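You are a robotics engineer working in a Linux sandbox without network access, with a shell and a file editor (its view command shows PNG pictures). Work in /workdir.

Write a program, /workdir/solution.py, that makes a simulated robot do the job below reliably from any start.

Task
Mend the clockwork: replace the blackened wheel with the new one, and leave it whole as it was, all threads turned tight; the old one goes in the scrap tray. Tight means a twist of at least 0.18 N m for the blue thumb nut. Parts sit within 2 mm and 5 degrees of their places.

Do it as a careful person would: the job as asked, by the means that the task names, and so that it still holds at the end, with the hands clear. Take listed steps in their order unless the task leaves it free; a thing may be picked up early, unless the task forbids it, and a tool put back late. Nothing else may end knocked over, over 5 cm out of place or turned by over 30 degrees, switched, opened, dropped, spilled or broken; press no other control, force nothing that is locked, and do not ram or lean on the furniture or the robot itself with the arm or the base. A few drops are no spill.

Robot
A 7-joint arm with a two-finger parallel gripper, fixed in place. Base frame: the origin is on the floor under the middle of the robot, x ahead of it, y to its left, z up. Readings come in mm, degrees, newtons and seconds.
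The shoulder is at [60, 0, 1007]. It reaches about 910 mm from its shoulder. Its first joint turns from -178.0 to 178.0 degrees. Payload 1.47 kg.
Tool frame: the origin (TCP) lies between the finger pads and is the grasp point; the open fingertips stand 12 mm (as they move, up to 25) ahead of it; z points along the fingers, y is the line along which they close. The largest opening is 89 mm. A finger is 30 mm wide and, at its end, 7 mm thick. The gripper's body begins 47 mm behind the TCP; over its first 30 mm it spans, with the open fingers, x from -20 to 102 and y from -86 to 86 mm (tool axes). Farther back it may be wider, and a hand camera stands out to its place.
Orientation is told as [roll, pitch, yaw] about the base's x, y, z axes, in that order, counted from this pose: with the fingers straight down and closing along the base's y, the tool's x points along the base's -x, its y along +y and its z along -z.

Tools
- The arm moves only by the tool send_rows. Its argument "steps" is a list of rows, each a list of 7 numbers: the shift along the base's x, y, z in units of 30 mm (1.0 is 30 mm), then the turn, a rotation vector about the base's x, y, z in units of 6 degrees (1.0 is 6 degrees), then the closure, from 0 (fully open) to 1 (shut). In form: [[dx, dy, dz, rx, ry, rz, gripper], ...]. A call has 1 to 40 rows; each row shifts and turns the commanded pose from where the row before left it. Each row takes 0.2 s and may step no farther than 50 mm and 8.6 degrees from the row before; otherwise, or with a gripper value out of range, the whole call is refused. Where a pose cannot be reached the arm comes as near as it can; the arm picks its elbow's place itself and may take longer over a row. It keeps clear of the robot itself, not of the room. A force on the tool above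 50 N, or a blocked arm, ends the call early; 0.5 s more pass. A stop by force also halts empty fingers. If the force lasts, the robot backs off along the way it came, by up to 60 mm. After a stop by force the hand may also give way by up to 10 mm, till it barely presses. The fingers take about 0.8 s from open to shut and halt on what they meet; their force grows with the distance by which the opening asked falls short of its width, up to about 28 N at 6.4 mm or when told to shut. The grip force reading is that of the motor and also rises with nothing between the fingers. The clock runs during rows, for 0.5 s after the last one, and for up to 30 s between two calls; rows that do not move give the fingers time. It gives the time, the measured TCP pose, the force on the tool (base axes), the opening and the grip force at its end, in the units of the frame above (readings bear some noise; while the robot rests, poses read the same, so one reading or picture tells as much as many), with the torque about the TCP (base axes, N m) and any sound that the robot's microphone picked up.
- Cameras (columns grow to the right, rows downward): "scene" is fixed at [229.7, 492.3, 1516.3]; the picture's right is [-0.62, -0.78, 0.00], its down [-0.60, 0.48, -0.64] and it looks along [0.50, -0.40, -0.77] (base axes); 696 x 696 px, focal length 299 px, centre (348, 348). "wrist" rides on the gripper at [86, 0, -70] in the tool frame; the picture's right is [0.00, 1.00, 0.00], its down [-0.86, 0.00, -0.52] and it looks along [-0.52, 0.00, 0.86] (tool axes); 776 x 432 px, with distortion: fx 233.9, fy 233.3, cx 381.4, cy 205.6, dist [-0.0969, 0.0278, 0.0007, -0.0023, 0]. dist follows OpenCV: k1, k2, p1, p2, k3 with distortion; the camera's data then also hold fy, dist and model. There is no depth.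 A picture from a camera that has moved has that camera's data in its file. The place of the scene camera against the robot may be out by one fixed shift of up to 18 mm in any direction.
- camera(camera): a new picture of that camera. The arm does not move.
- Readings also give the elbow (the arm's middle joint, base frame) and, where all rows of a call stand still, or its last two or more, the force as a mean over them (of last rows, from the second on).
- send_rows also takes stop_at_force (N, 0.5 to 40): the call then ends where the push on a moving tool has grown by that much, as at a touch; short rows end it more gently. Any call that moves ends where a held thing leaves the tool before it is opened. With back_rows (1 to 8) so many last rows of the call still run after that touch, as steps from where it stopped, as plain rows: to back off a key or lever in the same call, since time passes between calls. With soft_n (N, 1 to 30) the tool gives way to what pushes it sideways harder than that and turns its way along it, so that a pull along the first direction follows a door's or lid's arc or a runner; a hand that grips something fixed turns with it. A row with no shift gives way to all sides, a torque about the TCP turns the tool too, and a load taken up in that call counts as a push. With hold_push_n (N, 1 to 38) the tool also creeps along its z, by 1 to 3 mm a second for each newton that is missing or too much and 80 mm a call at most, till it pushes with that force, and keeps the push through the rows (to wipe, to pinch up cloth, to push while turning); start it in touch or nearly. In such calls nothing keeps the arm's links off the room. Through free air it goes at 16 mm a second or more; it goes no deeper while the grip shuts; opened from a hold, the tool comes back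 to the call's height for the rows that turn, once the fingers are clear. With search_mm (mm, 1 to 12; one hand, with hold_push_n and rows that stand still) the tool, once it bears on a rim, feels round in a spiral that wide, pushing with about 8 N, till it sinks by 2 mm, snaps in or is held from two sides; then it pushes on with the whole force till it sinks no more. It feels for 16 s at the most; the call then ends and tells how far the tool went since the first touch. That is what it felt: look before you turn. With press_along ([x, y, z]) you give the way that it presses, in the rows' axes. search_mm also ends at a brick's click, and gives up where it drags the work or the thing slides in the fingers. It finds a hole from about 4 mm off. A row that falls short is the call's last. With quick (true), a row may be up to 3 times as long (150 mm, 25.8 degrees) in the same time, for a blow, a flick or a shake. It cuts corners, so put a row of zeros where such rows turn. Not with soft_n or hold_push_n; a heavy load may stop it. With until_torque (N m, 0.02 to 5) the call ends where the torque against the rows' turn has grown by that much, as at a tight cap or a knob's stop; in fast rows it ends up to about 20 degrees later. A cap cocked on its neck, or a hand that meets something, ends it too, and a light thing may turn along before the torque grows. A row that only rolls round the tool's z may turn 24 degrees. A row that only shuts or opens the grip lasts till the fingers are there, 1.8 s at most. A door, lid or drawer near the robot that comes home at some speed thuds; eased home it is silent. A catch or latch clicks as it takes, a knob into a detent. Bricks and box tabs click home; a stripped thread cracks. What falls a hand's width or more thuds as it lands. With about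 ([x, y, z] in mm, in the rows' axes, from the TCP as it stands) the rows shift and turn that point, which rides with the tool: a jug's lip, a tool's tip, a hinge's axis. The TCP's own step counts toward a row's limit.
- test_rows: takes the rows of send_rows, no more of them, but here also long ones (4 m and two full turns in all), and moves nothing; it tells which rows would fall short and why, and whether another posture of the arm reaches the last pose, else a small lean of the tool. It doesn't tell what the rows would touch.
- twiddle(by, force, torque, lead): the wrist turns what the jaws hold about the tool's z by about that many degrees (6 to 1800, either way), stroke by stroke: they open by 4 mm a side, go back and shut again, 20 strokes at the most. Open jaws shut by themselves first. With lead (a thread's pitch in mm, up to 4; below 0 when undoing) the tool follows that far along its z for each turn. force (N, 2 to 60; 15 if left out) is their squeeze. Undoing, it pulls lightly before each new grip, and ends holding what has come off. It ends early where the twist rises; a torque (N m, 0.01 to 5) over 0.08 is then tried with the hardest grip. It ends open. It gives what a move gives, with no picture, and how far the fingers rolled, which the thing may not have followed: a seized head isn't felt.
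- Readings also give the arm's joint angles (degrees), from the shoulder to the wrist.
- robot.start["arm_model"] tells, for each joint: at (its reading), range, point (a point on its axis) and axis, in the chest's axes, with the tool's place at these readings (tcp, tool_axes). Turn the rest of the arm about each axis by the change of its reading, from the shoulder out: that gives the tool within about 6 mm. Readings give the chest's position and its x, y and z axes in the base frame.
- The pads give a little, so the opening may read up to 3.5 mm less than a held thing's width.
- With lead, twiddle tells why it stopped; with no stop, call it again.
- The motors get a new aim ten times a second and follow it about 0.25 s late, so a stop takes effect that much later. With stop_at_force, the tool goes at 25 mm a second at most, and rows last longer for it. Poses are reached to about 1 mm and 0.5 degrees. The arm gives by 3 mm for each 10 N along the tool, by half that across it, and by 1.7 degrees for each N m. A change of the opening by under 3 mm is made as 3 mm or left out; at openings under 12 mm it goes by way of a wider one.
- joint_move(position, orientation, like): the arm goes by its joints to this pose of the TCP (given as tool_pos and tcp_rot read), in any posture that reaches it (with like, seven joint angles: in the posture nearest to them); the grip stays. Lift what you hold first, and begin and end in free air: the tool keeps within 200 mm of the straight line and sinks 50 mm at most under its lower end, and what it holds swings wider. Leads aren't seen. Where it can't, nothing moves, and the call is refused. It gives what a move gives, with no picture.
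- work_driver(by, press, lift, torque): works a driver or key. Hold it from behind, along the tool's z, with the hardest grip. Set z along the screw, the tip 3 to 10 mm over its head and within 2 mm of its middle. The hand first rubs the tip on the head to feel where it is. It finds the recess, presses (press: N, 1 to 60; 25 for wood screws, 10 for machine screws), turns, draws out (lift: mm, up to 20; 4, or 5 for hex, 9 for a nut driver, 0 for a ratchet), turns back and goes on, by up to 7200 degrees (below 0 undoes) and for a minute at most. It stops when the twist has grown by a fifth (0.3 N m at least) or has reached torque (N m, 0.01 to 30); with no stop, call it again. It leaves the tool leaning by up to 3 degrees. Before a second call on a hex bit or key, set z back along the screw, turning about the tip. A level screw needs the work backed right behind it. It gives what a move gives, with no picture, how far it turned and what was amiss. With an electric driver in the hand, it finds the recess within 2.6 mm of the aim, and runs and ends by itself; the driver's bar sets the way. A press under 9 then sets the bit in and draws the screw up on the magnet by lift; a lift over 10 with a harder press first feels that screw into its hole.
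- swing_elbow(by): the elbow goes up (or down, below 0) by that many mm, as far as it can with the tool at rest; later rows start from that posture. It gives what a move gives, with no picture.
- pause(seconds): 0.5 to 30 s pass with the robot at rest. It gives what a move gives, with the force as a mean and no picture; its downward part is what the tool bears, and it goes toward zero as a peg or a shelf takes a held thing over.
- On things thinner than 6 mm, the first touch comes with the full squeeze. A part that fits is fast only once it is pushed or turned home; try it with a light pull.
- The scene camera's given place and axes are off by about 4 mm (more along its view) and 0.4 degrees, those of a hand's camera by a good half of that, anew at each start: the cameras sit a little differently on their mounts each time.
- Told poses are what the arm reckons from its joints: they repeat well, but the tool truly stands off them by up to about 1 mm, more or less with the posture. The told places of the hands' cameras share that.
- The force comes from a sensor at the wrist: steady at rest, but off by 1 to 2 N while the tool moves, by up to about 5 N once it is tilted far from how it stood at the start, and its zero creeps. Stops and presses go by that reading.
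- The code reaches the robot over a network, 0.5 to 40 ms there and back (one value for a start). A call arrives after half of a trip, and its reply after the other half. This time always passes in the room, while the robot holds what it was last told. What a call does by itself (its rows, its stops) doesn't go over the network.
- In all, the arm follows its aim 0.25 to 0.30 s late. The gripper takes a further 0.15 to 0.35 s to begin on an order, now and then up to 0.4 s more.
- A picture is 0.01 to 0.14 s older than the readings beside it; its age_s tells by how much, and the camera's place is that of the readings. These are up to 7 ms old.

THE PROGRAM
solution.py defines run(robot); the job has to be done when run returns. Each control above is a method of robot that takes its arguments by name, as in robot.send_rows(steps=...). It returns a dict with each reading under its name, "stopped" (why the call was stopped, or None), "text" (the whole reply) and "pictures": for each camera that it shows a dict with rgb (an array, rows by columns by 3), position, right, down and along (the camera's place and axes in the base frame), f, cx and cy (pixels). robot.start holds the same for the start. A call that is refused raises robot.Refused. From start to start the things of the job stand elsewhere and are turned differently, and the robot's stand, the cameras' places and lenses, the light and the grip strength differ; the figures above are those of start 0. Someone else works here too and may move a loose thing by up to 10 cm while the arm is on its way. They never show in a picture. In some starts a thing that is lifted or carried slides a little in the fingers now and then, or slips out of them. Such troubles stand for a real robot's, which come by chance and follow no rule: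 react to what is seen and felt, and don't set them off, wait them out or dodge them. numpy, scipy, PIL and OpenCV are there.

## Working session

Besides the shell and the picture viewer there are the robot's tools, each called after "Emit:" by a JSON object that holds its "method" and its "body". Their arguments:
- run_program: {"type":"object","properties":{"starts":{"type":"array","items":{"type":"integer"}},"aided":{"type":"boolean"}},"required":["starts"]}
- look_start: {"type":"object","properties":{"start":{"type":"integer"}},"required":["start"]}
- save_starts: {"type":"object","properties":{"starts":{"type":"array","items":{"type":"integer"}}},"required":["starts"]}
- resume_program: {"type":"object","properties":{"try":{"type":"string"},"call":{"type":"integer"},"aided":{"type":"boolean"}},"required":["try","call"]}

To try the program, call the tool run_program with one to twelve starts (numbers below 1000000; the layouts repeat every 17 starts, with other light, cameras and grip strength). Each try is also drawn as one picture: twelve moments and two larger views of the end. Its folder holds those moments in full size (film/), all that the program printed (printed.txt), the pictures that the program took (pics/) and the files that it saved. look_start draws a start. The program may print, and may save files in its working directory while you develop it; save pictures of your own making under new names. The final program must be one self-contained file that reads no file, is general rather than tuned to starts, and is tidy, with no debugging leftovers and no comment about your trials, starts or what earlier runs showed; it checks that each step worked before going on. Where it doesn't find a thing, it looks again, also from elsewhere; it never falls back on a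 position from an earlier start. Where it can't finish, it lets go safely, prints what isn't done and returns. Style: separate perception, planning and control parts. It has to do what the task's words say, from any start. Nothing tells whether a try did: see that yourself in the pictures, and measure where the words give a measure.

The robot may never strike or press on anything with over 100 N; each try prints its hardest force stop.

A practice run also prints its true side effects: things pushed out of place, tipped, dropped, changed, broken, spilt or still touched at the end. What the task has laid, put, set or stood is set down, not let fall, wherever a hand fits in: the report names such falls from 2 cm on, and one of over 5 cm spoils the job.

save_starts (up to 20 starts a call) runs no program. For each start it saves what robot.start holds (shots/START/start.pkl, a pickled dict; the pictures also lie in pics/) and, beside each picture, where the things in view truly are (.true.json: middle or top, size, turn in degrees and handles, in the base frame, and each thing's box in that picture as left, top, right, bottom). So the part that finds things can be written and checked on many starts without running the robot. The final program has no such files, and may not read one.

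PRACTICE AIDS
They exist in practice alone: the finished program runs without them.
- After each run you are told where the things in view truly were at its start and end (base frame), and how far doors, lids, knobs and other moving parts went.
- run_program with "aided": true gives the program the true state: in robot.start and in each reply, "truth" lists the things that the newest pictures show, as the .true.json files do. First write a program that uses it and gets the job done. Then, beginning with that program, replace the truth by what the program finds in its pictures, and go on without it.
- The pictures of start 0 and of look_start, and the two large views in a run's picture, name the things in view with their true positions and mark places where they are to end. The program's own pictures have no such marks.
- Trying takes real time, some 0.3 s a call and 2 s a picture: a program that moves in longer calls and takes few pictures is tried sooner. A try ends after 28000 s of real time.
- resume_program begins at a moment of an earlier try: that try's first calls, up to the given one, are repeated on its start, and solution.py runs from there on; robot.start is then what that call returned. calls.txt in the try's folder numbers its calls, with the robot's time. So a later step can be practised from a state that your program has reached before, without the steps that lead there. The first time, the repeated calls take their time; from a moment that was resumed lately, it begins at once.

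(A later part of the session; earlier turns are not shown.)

Emit:
{"method": "run_program", "body": {"starts": [1,2,3,5,9,12,13,15,16], "aided": true}}

```text
start 1: the program crashed; ended at 7 s after 7 calls; force stops 0; side effects: none; picture: runs/011_start1/film.png
truly, at the start (base frame, mm): clockwork plate middle [673.0, 173.0, 817.0], turned -9.0 degrees; new wheel middle [498.0, 222.0, 795.0], turned 27.0 degrees; copper third wheel middle [669.0, 144.0, 821.0], turned -9.0 degrees; silver escape wheel middle [700.0, 139.0, 821.0], turned -9.0 degrees; brass bridge middle [669.0, 144.0, 841.0], turned -9.0 degrees; blue thumb nut middle [597.0, 155.0, 851.0], turned -9.0 degrees; blue thumb nut middle [740.0, 133.0, 851.0], turned -9.0 degrees; blackened wheel middle [637.0, 149.0, 821.0], turned -9.0 degrees; clock scrap top [375.0, 410.0, 784.0], turned -45.0 degrees; wheel stand middle [435.0, 308.0, 791.0], turned -135.0 degrees
truly, at the end (base frame, mm): clockwork plate middle [673.0, 173.0, 817.0], turned -9.0 degrees; new wheel middle [498.0, 222.0, 795.0], turned 27.0 degrees; copper third wheel middle [669.0, 144.0, 821.0], turned -9.0 degrees; silver escape wheel middle [700.0, 139.0, 821.0], turned -9.0 degrees; brass bridge middle [669.0, 144.0, 841.0], turned -9.0 degrees; blue thumb nut middle [597.0, 155.0, 851.0], turned -9.0 degrees; blue thumb nut middle [740.0, 133.0, 851.0], turned -9.0 degrees; blackened wheel middle [637.0, 149.0, 821.0], turned -9.0 degrees; clock scrap top [375.0, 410.0, 784.0], turned -45.0 degrees; scrap tray middle [375.0, 410.0, 791.0], turned -45.0 degrees; wheel stand middle [435.0, 308.0, 791.0], turned -135.0 degrees; flux remover pad middle [364.0, 576.0, 795.0], turned -45.0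 degrees; relay middle [597.0, 470.0, 790.0], turned -30.0 degrees; suspect relay middle [583.0, 541.0, 790.0], turned -55.0 degrees; capacitor middle [647.0, 435.0, 795.0], turned -45.0 degrees; small motor middle [668.0, 371.0, 798.0], turned -45.0 degrees
Traceback (most recent call last):
  File "solution.py", line 1054, in run
    _run(_Rec(robot))
    ~~~~^^^^^^^^^^^^^
  File "solution.py", line 969, in run
    sc,p=search(whole,V,np.array([560,200]),330,count=3)[0]
         ^^^^^^
NameError: name 'search' is not defined

start 2: the program crashed; ended at 7 s after 7 calls; force stops 0; side effects: none; picture: runs/011_start2/film.png
truly, at the start (base frame, mm): clockwork plate middle [757.0, 102.0, 817.0], turned -26.0 degrees; new wheel middle [573.0, 186.0, 805.0], turned 180.0 degrees; copper third wheel middle [743.0, 75.0, 821.0], turned -26.0 degrees; silver escape wheel middle [772.0, 61.0, 821.0], turned -26.0 degrees; brass bridge middle [743.0, 75.0, 841.0], turned -26.0 degrees; blue thumb nut middle [679.0, 107.0, 851.0], turned -26.0 degrees; blue thumb nut middle [808.0, 43.0, 851.0], turned -26.0 degrees; blackened wheel middle [715.0, 89.0, 821.0], turned -26.0 degrees; clock scrap top [516.0, 340.0, 784.0], turned -45.0 degrees; wheel stand middle [570.0, 213.0, 791.0], turned -143.0 degrees; scrap tray middle [516.0, 340.0, 791.0], turned -45.0 degrees; sponge middle [350.0, 492.0, 796.0], turned -25.0 degrees; flux remover pad middle [505.0, 506.0, 795.0], turned -45.0 degrees; relay middle [739.0, 400.0, 790.0], turned -30.0 degrees
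truly, at the end (base frame, mm): clockwork plate middle [757.0, 102.0, 817.0], turned -26.0 degrees; new wheel middle [573.0, 186.0, 805.0], turned 180.0 degrees; copper third wheel middle [743.0, 75.0, 821.0], turned -26.0 degrees; silver escape wheel middle [772.0, 61.0, 821.0], turned -26.0 degrees; brass bridge middle [743.0, 75.0, 841.0], turned -26.0 degrees; blue thumb nut middle [679.0, 107.0, 851.0], turned -26.0 degrees; blue thumb nut middle [808.0, 43.0, 851.0], turned -26.0 degrees; blackened wheel middle [715.0, 89.0, 821.0], turned -26.0 degrees; clock scrap top [516.0, 340.0, 784.0], turned -45.0 degrees; sponge middle [350.0, 492.0, 796.0], turned -25.0 degrees; scrap tray middle [516.0, 340.0, 791.0], turned -45.0 degrees; flux remover pad middle [505.0, 506.0, 795.0], turned -45.0 degrees; solder reel middle [463.0, 619.0, 794.0], turned -45.0 degrees; wheel stand middle [570.0, 213.0, 791.0], turned -143.0 degrees; faulty circuit board middle [622.0, 580.0, 790.0], turned -45.0 degrees; silicone mat middle [622.0, 580.0, 782.0], turned -45.0 degrees
Traceback (most recent call last):
  File "solution.py", line 1054, in run
    _run(_Rec(robot))
    ~~~~^^^^^^^^^^^^^
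  File "solution.py", line 969, in run
    sc,p=search(whole,V,np.array([560,200]),330,count=3)[0]
         ^^^^^^
NameError: name 'search' is not defined

start 3: the program crashed; ended at 7 s after 7 calls; force stops 0; side effects: none; picture: runs/011_start3/film.png
truly, at the start (base frame, mm): clockwork plate middle [602.0, 26.0, 817.0], turned -13.0 degrees; new wheel middle [523.0, 254.0, 795.0], turned -180.0 degrees; copper third wheel middle [595.0, -4.0, 821.0], turned -13.0 degrees; silver escape wheel middle [626.0, -11.0, 821.0], turned -13.0 degrees; brass bridge middle [595.0, -4.0, 841.0], turned -13.0 degrees; blue thumb nut middle [525.0, 13.0, 851.0], turned -13.0 degrees; blue thumb nut middle [665.0, -20.0, 851.0], turned -13.0 degrees; blackened wheel middle [564.0, 4.0, 821.0], turned -13.0 degrees; clock scrap top [339.0, 304.0, 784.0], turned -45.0 degrees; wheel stand middle [399.0, 202.0, 791.0], turned -135.0 degrees; scrap tray middle [339.0, 304.0, 791.0], turned -45.0 degrees; small motor middle [633.0, 265.0, 798.0], turned -45.0 degrees; capacitor middle [612.0, 329.0, 795.0], turned -45.0 degrees; relay middle [562.0, 364.0, 790.0], turned -30.0 degrees; double-a battery middle [728.0, 205.0, 787.0], turned -45.0 degrees
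truly, at the end (base frame, mm): clockwork plate middle [602.0, 26.0, 817.0], turned -13.0 degrees; new wheel middle [523.0, 254.0, 795.0], turned -180.0 degrees; copper third wheel middle [595.0, -4.0, 821.0], turned -13.0 degrees; silver escape wheel middle [626.0, -11.0, 821.0], turned -13.0 degrees; brass bridge middle [595.0, -4.0, 841.0], turned -13.0 degrees; blue thumb nut middle [525.0, 13.0, 851.0], turned -13.0 degrees; blue thumb nut middle [665.0, -20.0, 851.0], turned -13.0 degrees; blackened wheel middle [564.0, 4.0, 821.0], turned -13.0 degrees; clock scrap top [339.0, 304.0, 784.0], turned -45.0 degrees; flux remover pad middle [329.0, 470.0, 795.0], turned -45.0 degrees; suspect relay middle [548.0, 435.0, 790.0], turned -55.0 degrees; scrap tray middle [339.0, 304.0, 791.0], turned -45.0 degrees; relay middle [562.0, 364.0, 790.0], turned -30.0 degrees; faulty circuit board middle [445.0, 545.0, 790.0], turned -45.0 degrees; silicone mat middle [445.0, 545.0, 782.0], turned -45.0 degrees; capacitor middle [612.0, 329.0, 795.0], turned -45.0 degrees
truly, parts that move: battery tester test key slides from 0 (shut) to 3 (open) mm: -0 at the start, -0 to -0 on the way, -0 at the end; parts meter test key slides from 0 (shut) to 3 (open) mm: -0 at the start, -0 to -0 on the way, -0 at the end
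Traceback (most recent call last):
  File "solution.py", line 1054, in run
    _run(_Rec(robot))
    ~~~~^^^^^^^^^^^^^
  File "solution.py", line 969, in run
    sc,p=search(whole,V,np.array([560,200]),330,count=3)[0]
         ^^^^^^
NameError: name 'search' is not defined

start 5: the program crashed; ended at 8 s after 7 calls; force stops 0; side effects: none; picture: runs/011_start5/film.png
truly, at the start (base frame, mm): clockwork plate middle [758.0, 122.0, 817.0], turned -51.0 degrees; new wheel middle [617.0, 94.0, 795.0], turned 125.0 degrees; copper third wheel middle [735.0, 103.0, 821.0], turned -51.0 degrees; silver escape wheel middle [755.0, 78.0, 821.0], turned -51.0 degrees; brass bridge middle [735.0, 103.0, 841.0], turned -51.0 degrees; blue thumb nut middle [690.0, 158.0, 851.0], turned -51.0 degrees; blue thumb nut middle [781.0, 47.0, 851.0], turned -51.0 degrees; blackened wheel middle [715.0, 127.0, 821.0], turned -51.0 degrees; clock scrap top [481.0, 304.0, 784.0], turned -45.0 degrees; scrap tray middle [481.0, 304.0, 791.0], turned -45.0 degrees; wheel stand middle [541.0, 202.0, 791.0], turned -135.0 degrees; sponge middle [315.0, 456.0, 796.0], turned -25.0 degrees; flux remover pad middle [470.0, 470.0, 795.0], turned -45.0 degrees; relay middle [704.0, 364.0, 790.0], turned -30.0 degrees
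truly, at the end (base frame, mm): clockwork plate middle [758.0, 122.0, 817.0], turned -51.0 degrees; new wheel middle [617.0, 94.0, 795.0], turned 125.0 degrees; copper third wheel middle [735.0, 103.0, 821.0], turned -51.0 degrees; silver escape wheel middle [755.0, 78.0, 821.0], turned -51.0 degrees; brass bridge middle [735.0, 103.0, 841.0], turned -51.0 degrees; blue thumb nut middle [690.0, 158.0, 851.0], turned -51.0 degrees; blue thumb nut middle [781.0, 47.0, 851.0], turned -51.0 degrees; blackened wheel middle [715.0, 127.0, 821.0], turned -51.0 degrees; clock scrap top [481.0, 304.0, 784.0], turned -45.0 degrees; flux remover pad middle [470.0, 470.0, 795.0], turned -45.0 degrees; sponge middle [315.0, 456.0, 796.0], turned -25.0 degrees; scrap tray middle [481.0, 304.0, 791.0], turned -45.0 degrees; solder reel middle [428.0, 583.0, 794.0], turned -45.0 degrees; faulty circuit board middle [587.0, 544.0, 790.0], turned -45.0 degrees; silicone mat middle [587.0, 544.0, 782.0], turned -45.0 degrees; wheel stand middle [541.0, 202.0, 791.0], turned -135.0 degrees
Traceback (most recent call last):
  File "solution.py", line 1054, in run
    _run(_Rec(robot))
    ~~~~^^^^^^^^^^^^^
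  File "solution.py", line 969, in run
    sc,p=search(whole,V,np.array([560,200]),330,count=3)[0]
         ^^^^^^
NameError: name 'search' is not defined

start 9: the program crashed; ended at 8 s after 7 calls; force stops 0; side effects: none; picture: runs/011_start9/film.png
truly, at the start (base frame, mm): clockwork plate middle [705.0, -21.0, 817.0], turned -2.0 degrees; new wheel middle [516.0, 47.0, 796.0], turned -124.0 degrees; copper third wheel middle [704.0, -51.0, 821.0], turned -2.0 degrees; silver escape wheel middle [736.0, -52.0, 821.0], turned -2.0 degrees; brass bridge middle [704.0, -51.0, 841.0], turned -2.0 degrees; blue thumb nut middle [632.0, -48.0, 851.0], turned -2.0 degrees; blue thumb nut middle [776.0, -53.0, 851.0], turned -2.0 degrees; blackened wheel middle [672.0, -49.0, 821.0], turned -2.0 degrees; clock scrap top [442.0, 173.0, 784.0], turned -37.0 degrees; flux remover pad middle [435.0, 364.0, 795.0], turned -45.0 degrees; sponge middle [279.0, 350.0, 796.0], turned -25.0 degrees; scrap tray middle [442.0, 173.0, 791.0], turned -37.0 degrees; solder reel middle [392.0, 477.0, 794.0], turned -45.0 degrees; faulty circuit board middle [552.0, 438.0, 790.0], turned -45.0 degrees; silicone mat middle [552.0, 438.0, 782.0], turned -45.0 degrees; suspect relay middle [654.0, 329.0, 790.0], turned -55.0 degrees
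truly, at the end (base frame, mm): clockwork plate middle [705.0, -21.0, 817.0], turned -2.0 degrees; new wheel middle [516.0, 47.0, 796.0], turned -124.0 degrees; copper third wheel middle [704.0, -51.0, 821.0], turned -2.0 degrees; silver escape wheel middle [736.0, -52.0, 821.0], turned -2.0 degrees; brass bridge middle [704.0, -51.0, 841.0], turned -2.0 degrees; blue thumb nut middle [632.0, -48.0, 851.0], turned -2.0 degrees; blue thumb nut middle [776.0, -53.0, 851.0], turned -2.0 degrees; blackened wheel middle [672.0, -49.0, 821.0], turned -2.0 degrees; clock scrap top [442.0, 173.0, 784.0], turned -37.0 degrees; flux remover pad middle [435.0, 364.0, 795.0], turned -45.0 degrees; solder reel middle [392.0, 477.0, 794.0], turned -45.0 degrees; sponge middle [279.0, 350.0, 796.0], turned -25.0 degrees; faulty circuit board middle [552.0, 438.0, 790.0], turned -45.0 degrees; silicone mat middle [552.0, 438.0, 782.0], turned -45.0 degrees; scrap tray middle [442.0, 173.0, 791.0], turned -37.0 degrees; soldering iron middle [647.0, 534.0, 819.0], turned -45.0 degrees
Traceback (most recent call last):
  File "solution.py", line 1054, in run
    _run(_Rec(robot))
    ~~~~^^^^^^^^^^^^^
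  File "solution.py", line 969, in run
    sc,p=search(whole,V,np.array([560,200]),330,count=3)[0]
         ^^^^^^
NameError: name 'search' is not defined

start 12: the program crashed; ended at 7 s after 7 calls; force stops 0; side effects: none; picture: runs/011_start12/film.png
truly, at the start (base frame, mm): clockwork plate middle [717.0, 174.0, 817.0], turned -37.0 degrees; new wheel middle [604.0, 301.0, 795.0], turned 46.0 degrees; copper third wheel middle [700.0, 150.0, 821.0], turned -37.0 degrees; silver escape wheel middle [725.0, 131.0, 821.0], turned -37.0 degrees; brass bridge middle [700.0, 150.0, 841.0], turned -37.0 degrees; blue thumb nut middle [642.0, 193.0, 851.0], turned -37.0 degrees; blue thumb nut middle [758.0, 107.0, 851.0], turned -37.0 degrees; blackened wheel middle [674.0, 169.0, 821.0], turned -37.0 degrees; clock scrap top [445.0, 339.0, 784.0], turned -45.0 degrees; wheel stand middle [506.0, 237.0, 791.0], turned -135.0 degrees; scrap tray middle [445.0, 339.0, 791.0], turned -45.0 degrees
truly, at the end (base frame, mm): clockwork plate middle [717.0, 174.0, 817.0], turned -37.0 degrees; new wheel middle [604.0, 301.0, 795.0], turned 46.0 degrees; copper third wheel middle [700.0, 150.0, 821.0], turned -37.0 degrees; silver escape wheel middle [725.0, 131.0, 821.0], turned -37.0 degrees; brass bridge middle [700.0, 150.0, 841.0], turned -37.0 degrees; blue thumb nut middle [642.0, 193.0, 851.0], turned -37.0 degrees; blue thumb nut middle [758.0, 107.0, 851.0], turned -37.0 degrees; blackened wheel middle [674.0, 169.0, 821.0], turned -37.0 degrees; clock scrap top [445.0, 339.0, 784.0], turned -45.0 degrees; scrap tray middle [445.0, 339.0, 791.0], turned -45.0 degrees; flux remover pad middle [435.0, 506.0, 795.0], turned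 -45.0 degrees; sponge middle [279.0, 491.0, 796.0], turned -25.0 degrees; wheel stand middle [506.0, 237.0, 791.0], turned -135.0 degrees; solder reel middle [392.0, 619.0, 794.0], turned -45.0 degrees; faulty circuit board middle [551.0, 580.0, 790.0], turned -45.0 degrees; silicone mat middle [551.0, 580.0, 782.0], turned -45.0 degrees
Traceback (most recent call last):
  File "solution.py", line 1054, in run
    _run(_Rec(robot))
    ~~~~^^^^^^^^^^^^^
  File "solution.py", line 969, in run
    sc,p=search(whole,V,np.array([560,200]),330,count=3)[0]
         ^^^^^^
NameError: name 'search' is not defined

start 13: the program crashed; ended at 8 s after 7 calls; force stops 0; side effects: none; picture: runs/011_start13/film.png
truly, at the start (base frame, mm): clockwork plate middle [735.0, 62.0, 817.0], turned -25.0 degrees; new wheel middle [562.0, 130.0, 795.0], turned 139.0 degrees; copper third wheel middle [722.0, 35.0, 821.0], turned -25.0 degrees; silver escape wheel middle [751.0, 21.0, 821.0], turned -25.0 degrees; brass bridge middle [722.0, 35.0, 841.0], turned -25.0 degrees; blue thumb nut middle [657.0, 65.0, 851.0], turned -25.0 degrees; blue thumb nut middle [788.0, 5.0, 851.0], turned -25.0 degrees; blackened wheel middle [693.0, 48.0, 821.0], turned -25.0 degrees; clock scrap top [410.0, 304.0, 784.0], turned -45.0 degrees; wheel stand middle [470.0, 202.0, 791.0], turned -135.0 degrees
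truly, at the end (base frame, mm): clockwork plate middle [735.0, 62.0, 817.0], turned -25.0 degrees; new wheel middle [562.0, 130.0, 795.0], turned 139.0 degrees; copper third wheel middle [722.0, 35.0, 821.0], turned -25.0 degrees; silver escape wheel middle [751.0, 21.0, 821.0], turned -25.0 degrees; brass bridge middle [722.0, 35.0, 841.0], turned -25.0 degrees; blue thumb nut middle [657.0, 65.0, 851.0], turned -25.0 degrees; blue thumb nut middle [788.0, 5.0, 851.0], turned -25.0 degrees; blackened wheel middle [693.0, 48.0, 821.0], turned -25.0 degrees; clock scrap top [410.0, 304.0, 784.0], turned -45.0 degrees; flux remover pad middle [399.0, 470.0, 795.0], turned -45.0 degrees; scrap tray middle [410.0, 304.0, 791.0], turned -45.0 degrees; sponge middle [244.0, 456.0, 796.0], turned -25.0 degrees; faulty circuit board middle [516.0, 545.0, 790.0], turned -45.0 degrees; silicone mat middle [516.0, 545.0, 782.0], turned -45.0 degrees; solder reel middle [357.0, 583.0, 794.0], turned -45.0 degrees; suspect relay middle [619.0, 435.0, 790.0], turned -55.0 degrees
truly, parts that move: parts meter test key slides from 0 (shut) to 3 (open) mm: -0 at the start, -0 to -0 on the way, -0 at the end
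Traceback (most recent call last):
  File "solution.py", line 1054, in run
    _run(_Rec(robot))
    ~~~~^^^^^^^^^^^^^
  File "solution.py", line 969, in run
    sc,p=search(whole,V,np.array([560,200]),330,count=3)[0]
         ^^^^^^
NameError: name 'search' is not defined

start 15: the program crashed; ended at 7 s after 7 calls; force stops 0; side effects: none; picture: runs/011_start15/film.png
truly, at the start (base frame, mm): clockwork plate middle [698.0, 78.0, 817.0], turned -18.0 degrees; new wheel middle [634.0, 272.0, 795.0], turned -67.0 degrees; copper third wheel middle [688.0, 50.0, 821.0], turned -18.0 degrees; silver escape wheel middle [719.0, 39.0, 821.0], turned -18.0 degrees; brass bridge middle [688.0, 50.0, 841.0], turned -18.0 degrees; blue thumb nut middle [620.0, 72.0, 851.0], turned -18.0 degrees; blue thumb nut middle [757.0, 27.0, 851.0], turned -18.0 degrees; blackened wheel middle [658.0, 60.0, 821.0], turned -18.0 degrees; clock scrap top [481.0, 304.0, 784.0], turned -45.0 degrees; wheel stand middle [541.0, 202.0, 791.0], turned -135.0 degrees
truly, at the end (base frame, mm): clockwork plate middle [698.0, 78.0, 817.0], turned -18.0 degrees; new wheel middle [634.0, 272.0, 795.0], turned -67.0 degrees; copper third wheel middle [688.0, 50.0, 821.0], turned -18.0 degrees; silver escape wheel middle [719.0, 39.0, 821.0], turned -18.0 degrees; brass bridge middle [688.0, 50.0, 841.0], turned -18.0 degrees; blue thumb nut middle [620.0, 72.0, 851.0], turned -18.0 degrees; blue thumb nut middle [757.0, 27.0, 851.0], turned -18.0 degrees; blackened wheel middle [658.0, 60.0, 821.0], turned -18.0 degrees; clock scrap top [481.0, 304.0, 784.0], turned -45.0 degrees; flux remover pad middle [470.0, 470.0, 795.0], turned -45.0 degrees; sponge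 middle [315.0, 456.0, 796.0], turned -25.0 degrees; scrap tray middle [481.0, 304.0, 791.0], turned -45.0 degrees; solder reel middle [428.0, 583.0, 794.0], turned -45.0 degrees; faulty circuit board middle [587.0, 545.0, 790.0], turned -45.0 degrees; silicone mat middle [587.0, 545.0, 782.0], turned -45.0 degrees; wheel stand middle [541.0, 202.0, 791.0], turned -135.0 degrees
Traceback (most recent call last):
  File "solution.py", line 1054, in run
    _run(_Rec(robot))
    ~~~~^^^^^^^^^^^^^
  File "solution.py", line 969, in run
    sc,p=search(whole,V,np.array([560,200]),330,count=3)[0]
         ^^^^^^
NameError: name 'search' is not defined

start 16: the program crashed; ended at 8 s after 7 calls; force stops 0; side effects: none; picture: runs/011_start16/film.png
truly, at the start (base frame, mm): clockwork plate middle [737.0, 178.0, 817.0], turned -14.0 degrees; new wheel middle [595.0, 394.0, 795.0], turned 20.0 degrees; copper third wheel middle [730.0, 149.0, 821.0], turned -14.0 degrees; silver escape wheel middle [761.0, 141.0, 821.0], turned -14.0 degrees; brass bridge middle [730.0, 149.0, 841.0], turned -14.0 degrees; blue thumb nut middle [660.0, 166.0, 851.0], turned -14.0 degrees; blue thumb nut middle [799.0, 131.0, 851.0], turned -14.0 degrees; blackened wheel middle [699.0, 156.0, 821.0], turned -14.0 degrees; clock scrap top [445.0, 410.0, 784.0], turned -45.0 degrees; wheel stand middle [506.0, 308.0, 791.0], turned -135.0 degrees; scrap tray middle [445.0, 410.0, 791.0], turned -45.0 degrees; flux remover pad middle [435.0, 576.0, 795.0], turned -45.0 degrees; sponge middle [279.0, 562.0, 796.0], turned -25.0 degrees
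truly, at the end (base frame, mm): clockwork plate middle [737.0, 178.0, 817.0], turned -14.0 degrees; new wheel middle [595.0, 394.0, 795.0], turned 20.0 degrees; copper third wheel middle [730.0, 149.0, 821.0], turned -14.0 degrees; silver escape wheel middle [761.0, 141.0, 821.0], turned -14.0 degrees; brass bridge middle [730.0, 149.0, 841.0], turned -14.0 degrees; blue thumb nut middle [660.0, 166.0, 851.0], turned -14.0 degrees; blue thumb nut middle [799.0, 131.0, 851.0], turned -14.0 degrees; blackened wheel middle [699.0, 156.0, 821.0], turned -14.0 degrees; clock scrap top [445.0, 410.0, 784.0], turned -45.0 degrees; scrap tray middle [445.0, 410.0, 791.0], turned -45.0 degrees; wheel stand middle [506.0, 308.0, 791.0], turned -135.0 degrees; flux remover pad middle [435.0, 576.0, 795.0], turned -45.0 degrees; sponge middle [279.0, 562.0, 796.0], turned -25.0 degrees; relay middle [668.0, 470.0, 790.0], turned -30.0 degrees; suspect relay middle [654.0, 541.0, 790.0], turned -55.0 degrees; solder reel middle [392.0, 689.0, 794.0], turned -45.0 degrees
Traceback (most recent call last):
  File "solution.py", line 1054, in run
    _run(_Rec(robot))
    ~~~~^^^^^^^^^^^^^
  File "solution.py", line 969, in run
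    sc,p=search(whole,V,np.array([560,200]),330,count=3)[0]
         ^^^^^^
NameError: name 'search' is not defined
```

```bash
cd /workdir; ls dev dev/src; wc -l dev/src/*.py; cat dev/build.sh
```

```text
dev:
a.png
b.png
build.sh
geo.py
lib0.py
lib1.py
m0.png
m1.png
m2.png
m_core.py
mont.py
mounts.pkl
p.sh
rec.py
shapefit.py
src
t1.py
t10.py
t11.py
t12.py
t2.py
t3.py
t4.py
t5.py
t6.py
t7.py
t8.py
t9.py
vm.py
x1.py

dev/src:
a_head.py
b_solids.py
c_things.py
d_vision.py
e_search.py
f_plan.py
g_control.py
   58 dev/src/a_head.py
  114 dev/src/b_solids.py
  154 dev/src/c_things.py
  181 dev/src/d_vision.py
  113 dev/src/e_search.py
  240 dev/src/f_plan.py
  103 dev/src/g_control.py
  963 total
#!/bin/bash
# build.sh [final | extra dev files...]
cd /workdir
if [ "$1" = final ]; then cat dev/src/*.py > solution.py; else cat dev/src/*.py "$@" dev/rec.py > solution.py; fi
python -m py_compile solution.py && wc -l solution.py
```

```bash
cd /workdir; cat dev/src/a_head.py dev/src/b_solids.py dev/src/c_things.py
```

```text
"""Mend the clockwork: swap the blackened wheel for the new one and do the thumb nuts up again.

The file has five parts: the shapes of the things, perception, planning, control and the job.
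Lengths are in mm and angles in degrees; a pose is a 4 x 4 matrix in the base frame.
"""
from functools import cached_property, lru_cache
from itertools import product

import cv2
import numpy as np
from scipy.spatial.transform import Rotation

UP = np.array([0.0, 0.0, 1.0])
FINGERS_DOWN = np.diag([-1.0, 1.0, -1.0])


def pose_of(position=(0, 0, 0), rotation=np.eye(3)):
    pose = np.eye(4)
    pose[:3, :3], pose[:3, 3] = rotation, position
    return pose


def turn(vector):
    return cv2.Rodrigues(np.radians(np.asarray(vector, float)))[0]


def flat_pose(x, y, z, yaw=0.0):
    return pose_of((x, y, z), turn(yaw * UP))


def apply(pose, points):
    return np.asarray(points) @ pose[:3, :3].T + pose[:3, 3]


def inverse(pose):
    return pose_of(-pose[:3, 3] @ pose[:3, :3], pose[:3, :3].T)


def shifted(pose, shift):
    return pose_of(pose[:3, 3] + shift, pose[:3, :3])


def heading(vector):
    return np.degrees(np.arctan2(vector[1], vector[0]))


def direction(angle):
    return turn(angle * UP)[:, 0]


def tilt_of(pose):
    return np.degrees(np.arccos(np.clip(pose[2, 2], -1, 1)))


def wrapped(angle, period=360.0):
    return (angle + period / 2) % period - period / 2


# ======================================================================================
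# Shapes
# ======================================================================================

SPACING = 2.5
SKIN = 0.3
ALL, OUTLINE, SHARP = "all edges", "all but the holes", "all but toothed rims"


@lru_cache(maxsize=None)
def circle(x, y, z, radius):
    """Points, tangents and outward normals along a level circle."""
    count = max(10, int(2 * np.pi * radius / SPACING))
    angle = np.arange(count) * 2 * np.pi / count
    out = np.stack([np.cos(angle), np.sin(angle), np.zeros(count)], 1)
    return out * radius + [x, y, z], np.cross(UP, out), out


def segment(start, end):
    """Points and tangents along a straight edge."""
    span = np.subtract(end, start)
    count = max(2, int(np.linalg.norm(span) / SPACING))
    points = start + span * ((np.arange(count) + 0.5) / count)[:, None]
    return points, np.tile(span / np.linalg.norm(span), (count, 1))


def crossing(start, step, low, high):
    """Between which fractions of its length a line lies between two bounds."""
    step = np.where(np.abs(step) < 1e-9, 1e-9, step)
    first, second = (low - start) / step, (high - start) / step
    return np.minimum(first, second), np.maximum(first, second)


class Cylinder:
    """An upright cylinder; `holes` are (x, y, radius). A thin one shows only its outline."""

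    def __init__(self, x, y, radius, low, high, holes=(), drawn=True, toothed=False):
        self.centre, self.radius, self.low, self.high = np.array([x, y, 0.0]), radius, low, high
        self.holes, self.drawn, self.toothed = holes, drawn, toothed

    def corners(self):
        return np.concatenate([circle(*self.centre[:2], z, self.radius)[0] for z in (self.low, self.high)])

    def edges(self, eye, detail):
        found, thick = [], self.high - self.low > 6
        for z, face_seen in ((self.high, eye[2] > self.high), (self.low, eye[2] < self.low)):
            points, tangents, out = circle(*self.centre[:2], z, self.radius)
            wall_seen = np.sum((eye - points) * out, 1) > 0
            keep = (wall_seen | face_seen) if thick else (wall_seen != face_seen)
            keep &= not (self.toothed and detail == SHARP)
            found.append((points[keep], tangents[keep]))
            if face_seen and detail != OUTLINE:
                found += [circle(self.centre[0] + x, self.centre[1] + y, z, r)[:2] for x, y, r in self.holes]
        towards = (eye - self.centre) * [1, 1, 0]
        distance = np.linalg.norm(towards)
        if thick and distance > 3 * self.radius:
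            for side in (-1, 1):
                angle = heading(towards) + side * np.degrees(np.arccos(self.radius / distance))
                foot = self.centre + self.radius * direction(angle)
                found.append(segment(foot + self.low * UP, foot + self.high * UP))
        return found

    def hides(self, points, eye):
        ray = eye - points
        enter, leave = crossing(points[:, 2], ray[:, 2], self.low + SKIN, self.high - SKIN)
        enter, leave = np.maximum(enter, 0), np.minimum(leave, 1)
        offset, flat = (points - self.centre)[:, :2], ray[:, :2]
        nearest = np.clip(-np.sum(offset * flat, 1) / (np.sum(flat * flat, 1) + 1e-9), enter, leave)
        gap = np.linalg.norm(offset + nearest[:, None] * flat, axis=1)
        return (enter < leave) & (gap < self.radius - SKIN)


class Box:
    """A box between two corners; `holes` are (x, y, radius). Its level edges are drawn."""

    def __init__(self, low, high, holes=(), drawn=True):
        self.low, self.high = np.array(low, float), np.array(high, float)
        self.holes, self.drawn = holes, drawn

    def corners(self):
        return np.array(list(product(*zip(self.low, self.high))))

    def edges(self, eye, detail):
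        (x0, y0, z0), (x1, y1, z1) = self.low, self.high
        corners = np.array([[x0, y0, 0], [x1, y0, 0], [x1, y1, 0], [x0, y1, 0], [x0, y0, 0]])
        found, thick = [], z1 - z0 > 6
        for z, face_seen in ((z1, eye[2] > z1), (z0, eye[2] < z0)):
            for start, end in zip(corners[:-1], corners[1:]):
                wall_seen = (eye - start) @ np.cross(end - start, UP) > 0
                if (wall_seen or face_seen) if thick else (wall_seen != face_seen):
                    found.append(segment(start + z * UP, end + z * UP))
            if face_seen and detail != OUTLINE:
                found += [circle(x, y, z, r)[:2] for x, y, r in self.holes]
        return found

    def hides(self, points, eye):
        enter, leave = crossing(points, eye - points, self.low + SKIN, self.high - SKIN)
        return np.maximum(enter.max(1), 0) < np.minimum(leave.min(1), 1)


def hidden(solids, points, eye):
    """Which points the solids hide from the eye, all in one frame."""
    return np.any([solid.hides(points, eye) for solid in solids], axis=0)


def outline(solids, pose, eye, detail=ALL):
    """Points and tangents, in the base frame, of the edges that a thing shows to the eye."""
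    eye = apply(inverse(pose), eye)
    found = [edge for solid in solids if solid.drawn for edge in solid.edges(eye, detail)]
    points, tangents = (np.concatenate(part) for part in zip(*found))
    keep = ~hidden(solids, points, eye)
    return apply(pose, points[keep]), tangents[keep] @ pose[:3, :3].T


BENCH = 780.0
STUDS = (-72.0, 72.0)
PINS = (-32.0, 0.0, 32.0)
PLATE_TOP, PILLAR_TOP, PIN_TOP, BRIDGE_TOP, STUD_TOP, CLOCK_TOP = 26.0, 57.0, 63.0, 65.0, 75.0, 78.0
PITCH, THREAD_LENGTH = 1.0, 6.5
TRAY_FLOOR = 4.0
FULLY_OPEN = 88.7
PAD_HALF_WIDTH = 15.0


def fingertips(opening):
    """How far the fingertips stand ahead of the TCP."""
    return float(np.interp(opening, [16, 26, 40, 60, FULLY_OPEN], [25.1, 24.9, 24.1, 21.0, 12.1]))


def hand_shape(opening):
    """The fingers and the gripper's body, in the tool frame."""
    tip, solids = fingertips(opening), [Box((-23, -48, -170), (23, 48, -44))]
    for front, back, thickness in ((0, 18, 7), (18, 38, 12), (38, 52, 22), (52, 80, 46)):
        for side in (-1, 1):
            near, far = sorted((side * (opening / 2 - 0.5), side * (opening / 2 + thickness)))
            solids.append(Box((-PAD_HALF_WIDTH, near, tip - back), (PAD_HALF_WIDTH, far, tip - front)))
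    return solids


@lru_cache(maxsize=None)
def hand_points(opening):
    """Points that fill the hand, with its knuckles, its camera and the wrist, in the tool frame."""
    knuckles = 60 + 0.3 * opening
    boxes = hand_shape(opening) + [Box((-15, -knuckles, -90), (15, knuckles, -47)),
                                   Box((20, -25, -100), (102, 25, -47)), Box((-55, -55, -300), (55, 55, -150))]
    clouds = []
    for box in boxes:
        counts = np.clip((box.high - box.low) // 9 + 2, 2, 8).astype(int)
        clouds.append(list(product(*map(np.linspace, box.low, box.high, counts))))
    return np.concatenate(clouds)


class Thing:
    """Something on the bench: its shape, its looks, and where it was last seen.

    `period` is the turn about its axis after which it looks the same (0 if it is round).
    `rests` are the (tilt, height of its origin) in which it can lie on a level surface.
    `tint` bounds its green and its blue as shares of its red, at the points `painted`.
    """

    def __init__(self, name, solids, radius, height, period, rests=((0, 0),), tint=None, painted=None):
        self.name, self.solids, self.radius, self.height = name, solids, radius, height
        self.period, self.rests, self.tint, self.painted = period, rests, tint, painted
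        self.pose = None

    def middle(self, pose=None):
        return apply(self.pose if pose is None else pose, [0, 0, self.height / 2])

    def corners(self, pose):
        return apply(pose, np.concatenate([solid.corners() for solid in self.solids]))


class Part(Thing):
    """A piece of the clockwork that the robot handles.

    `seat` is its place in the clockwork, and `entry` the height at which it meets its pin or stud.
    The fingers take it across `width`, their tips at the height `neck`.
    """

    def __init__(self, *shape, seat, entry, width, neck, **looks):
        super().__init__(*shape, **looks)
        self.seat, self.entry, self.width, self.neck = np.array(seat), entry, width, neck
        self.opening = width + 12
        self.mounted = True


def wheel(name, pin, radius, face, hole_radius, tint):
    pinion = 8.6
    holes = [(*(0.615 * radius * direction(angle)[:2]), hole_radius) for angle in range(0, 360, 72)]
    solids = [Cylinder(0, 0, radius, face - 1, face, holes, toothed=True),
              Cylinder(0, 0, 5.75, face, 30.2, [(0, 0, 1.8)]),
              Cylinder(0, 0, pinion, 0, face - 1, drawn=face > 10, toothed=True)]
    tipped = np.arctan2(face - 3, radius + 1 - pinion)
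    return Part(name, solids, radius + 1, 30.0, 72, rests=((0, 0), (np.degrees(tipped), pinion * np.sin(tipped))),
                tint=tint, painted=circle(0, 0, face, 0.87 * radius)[0],
                seat=(pin, 0, PLATE_TOP), entry=PIN_TOP, width=11.5, neck=max(17.0, face + 2))


def thumb_nut(name, stud):
    solids = [Cylinder(0, 0, 12.45, 2.7, 12.7, [(0, 0, 3.2)]), Cylinder(0, 0, 7, 0, 2.7, drawn=False)]
    return Part(name, solids, 13, 13.0, 0, rests=((0, 0), (90, 12.5)),
                tint=((0.6, 3), (0.65, 5)), painted=circle(0, 0, 12, 8)[0],
                seat=(stud, 0, BRIDGE_TOP), entry=STUD_TOP, width=25.0, neck=2.0)


def bridge():
    holes = [(x, 0, 2.8) for x in PINS] + [(x, 0, 4.2) for x in STUDS]
    return Part("bridge", [Box((-83.7, -7.9, 0.3), (83.7, 7.9, 7.8), holes)], 84, 8.0, 180,
                seat=(0, 0, PILLAR_TOP), entry=STUD_TOP, width=16.0, neck=1.2)


def clockwork(whole):
    """The plate with what is fixed to it, and if whole with its bridge and nuts.

    The origin is on the bench under the middle pin; x runs from the worn wheel to the silver one.
    """
    solids = [Box((-85.6, -33.8, 23), (85.6, 93.5, PLATE_TOP)), Box((-80, -28, 0), (80, 88, 23), drawn=False),
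              Cylinder(-32, 47.2, 40, 27.1, 29.3), Cylinder(-32, 47.2, 17.9, 29.3, 48.2),
              Cylinder(-32, 47.2, 11.5, 48.2, 51.1), Cylinder(45, 50, 17.1, 33.6, 35.6)]
    solids += [Cylinder(x, 0, 5.7, PLATE_TOP, PILLAR_TOP) for x in STUDS]
    if whole:
        solids += [Box((-83.7, -7.9, 57.3), (83.7, 7.9, 64.8), [(x, 0, 2.8) for x in PINS]),
                   Box((-58, -24, PLATE_TOP), (53, 24, 42), drawn=False)]
        solids += [Cylinder(x, 0, 12.45, 67.7, 77.7, [(0, 0, 3.2)]) for x in STUDS]
    else:
        solids += [Cylinder(x, 0, 3, PILLAR_TOP, STUD_TOP, drawn=False) for x in STUDS]
    return Thing("clockwork", solids, 127, CLOCK_TOP, 360)


def scrap_tray():
    return Thing("scrap tray", [Box((-49, -44, 1), (49, 44, 22))], 67, 22.0, 180,
                 tint=((0, 0.6), (0.1, 0.6)), painted=circle(0, 0, 15, 36)[0])


class Scene:
    """What the robot knows of the bench."""

    def __init__(self):
        brass, copper, grey = ((0.55, 1), (0, 0.42)), ((0.3, 0.72), (0, 0.5)), ((0.75, 1.2), (0.6, 1.3))
        self.clock, self.tray, self.bridge = clockwork(False), scrap_tray(), bridge()
        self.old = wheel("blackened wheel", PINS[0], 25.6, 8.2, 5.0, ((0.78, 1.2), (0.35, 1)))
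        self.new = wheel("new wheel", PINS[0], 25.6, 8.2, 5.0, brass)
        self.copper = wheel("copper wheel", PINS[1], 23.3, 14.2, 4.65, copper)
        self.silver = wheel("silver wheel", PINS[2], 20.5, 20.3, 3.85, grey)
        self.nuts = [thumb_nut("first thumb nut", STUDS[0]), thumb_nut("second thumb nut", STUDS[1])]
        self.parts = [self.old, self.new, self.copper, self.silver, self.bridge, *self.nuts]
        self.new.mounted = False
        self.bench = None

    def seat_of(self, part):
        return self.clock.pose @ pose_of(part.seat)

    def put_clock(self, pose):
        """Records the clockwork's pose; the parts on it go along."""
        before, self.clock.pose = self.clock.pose, pose
        for part in self.parts:
            if part.mounted:
                part.pose = self.seat_of(part) if part.pose is None else pose @ inverse(before) @ part.pose

    def things(self, *but):
        return [thing for thing in (self.clock, self.tray, *self.parts) if thing.pose is not None and thing not in but]

    def screens(self, thing):
        """The shapes and poses of what stands near enough to hide some of a thing."""
        return [(other.solids, other.pose) for other in self.things(thing, self.tray)
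                if np.linalg.norm(other.middle() - thing.middle()) < other.radius + thing.radius + 40]
```

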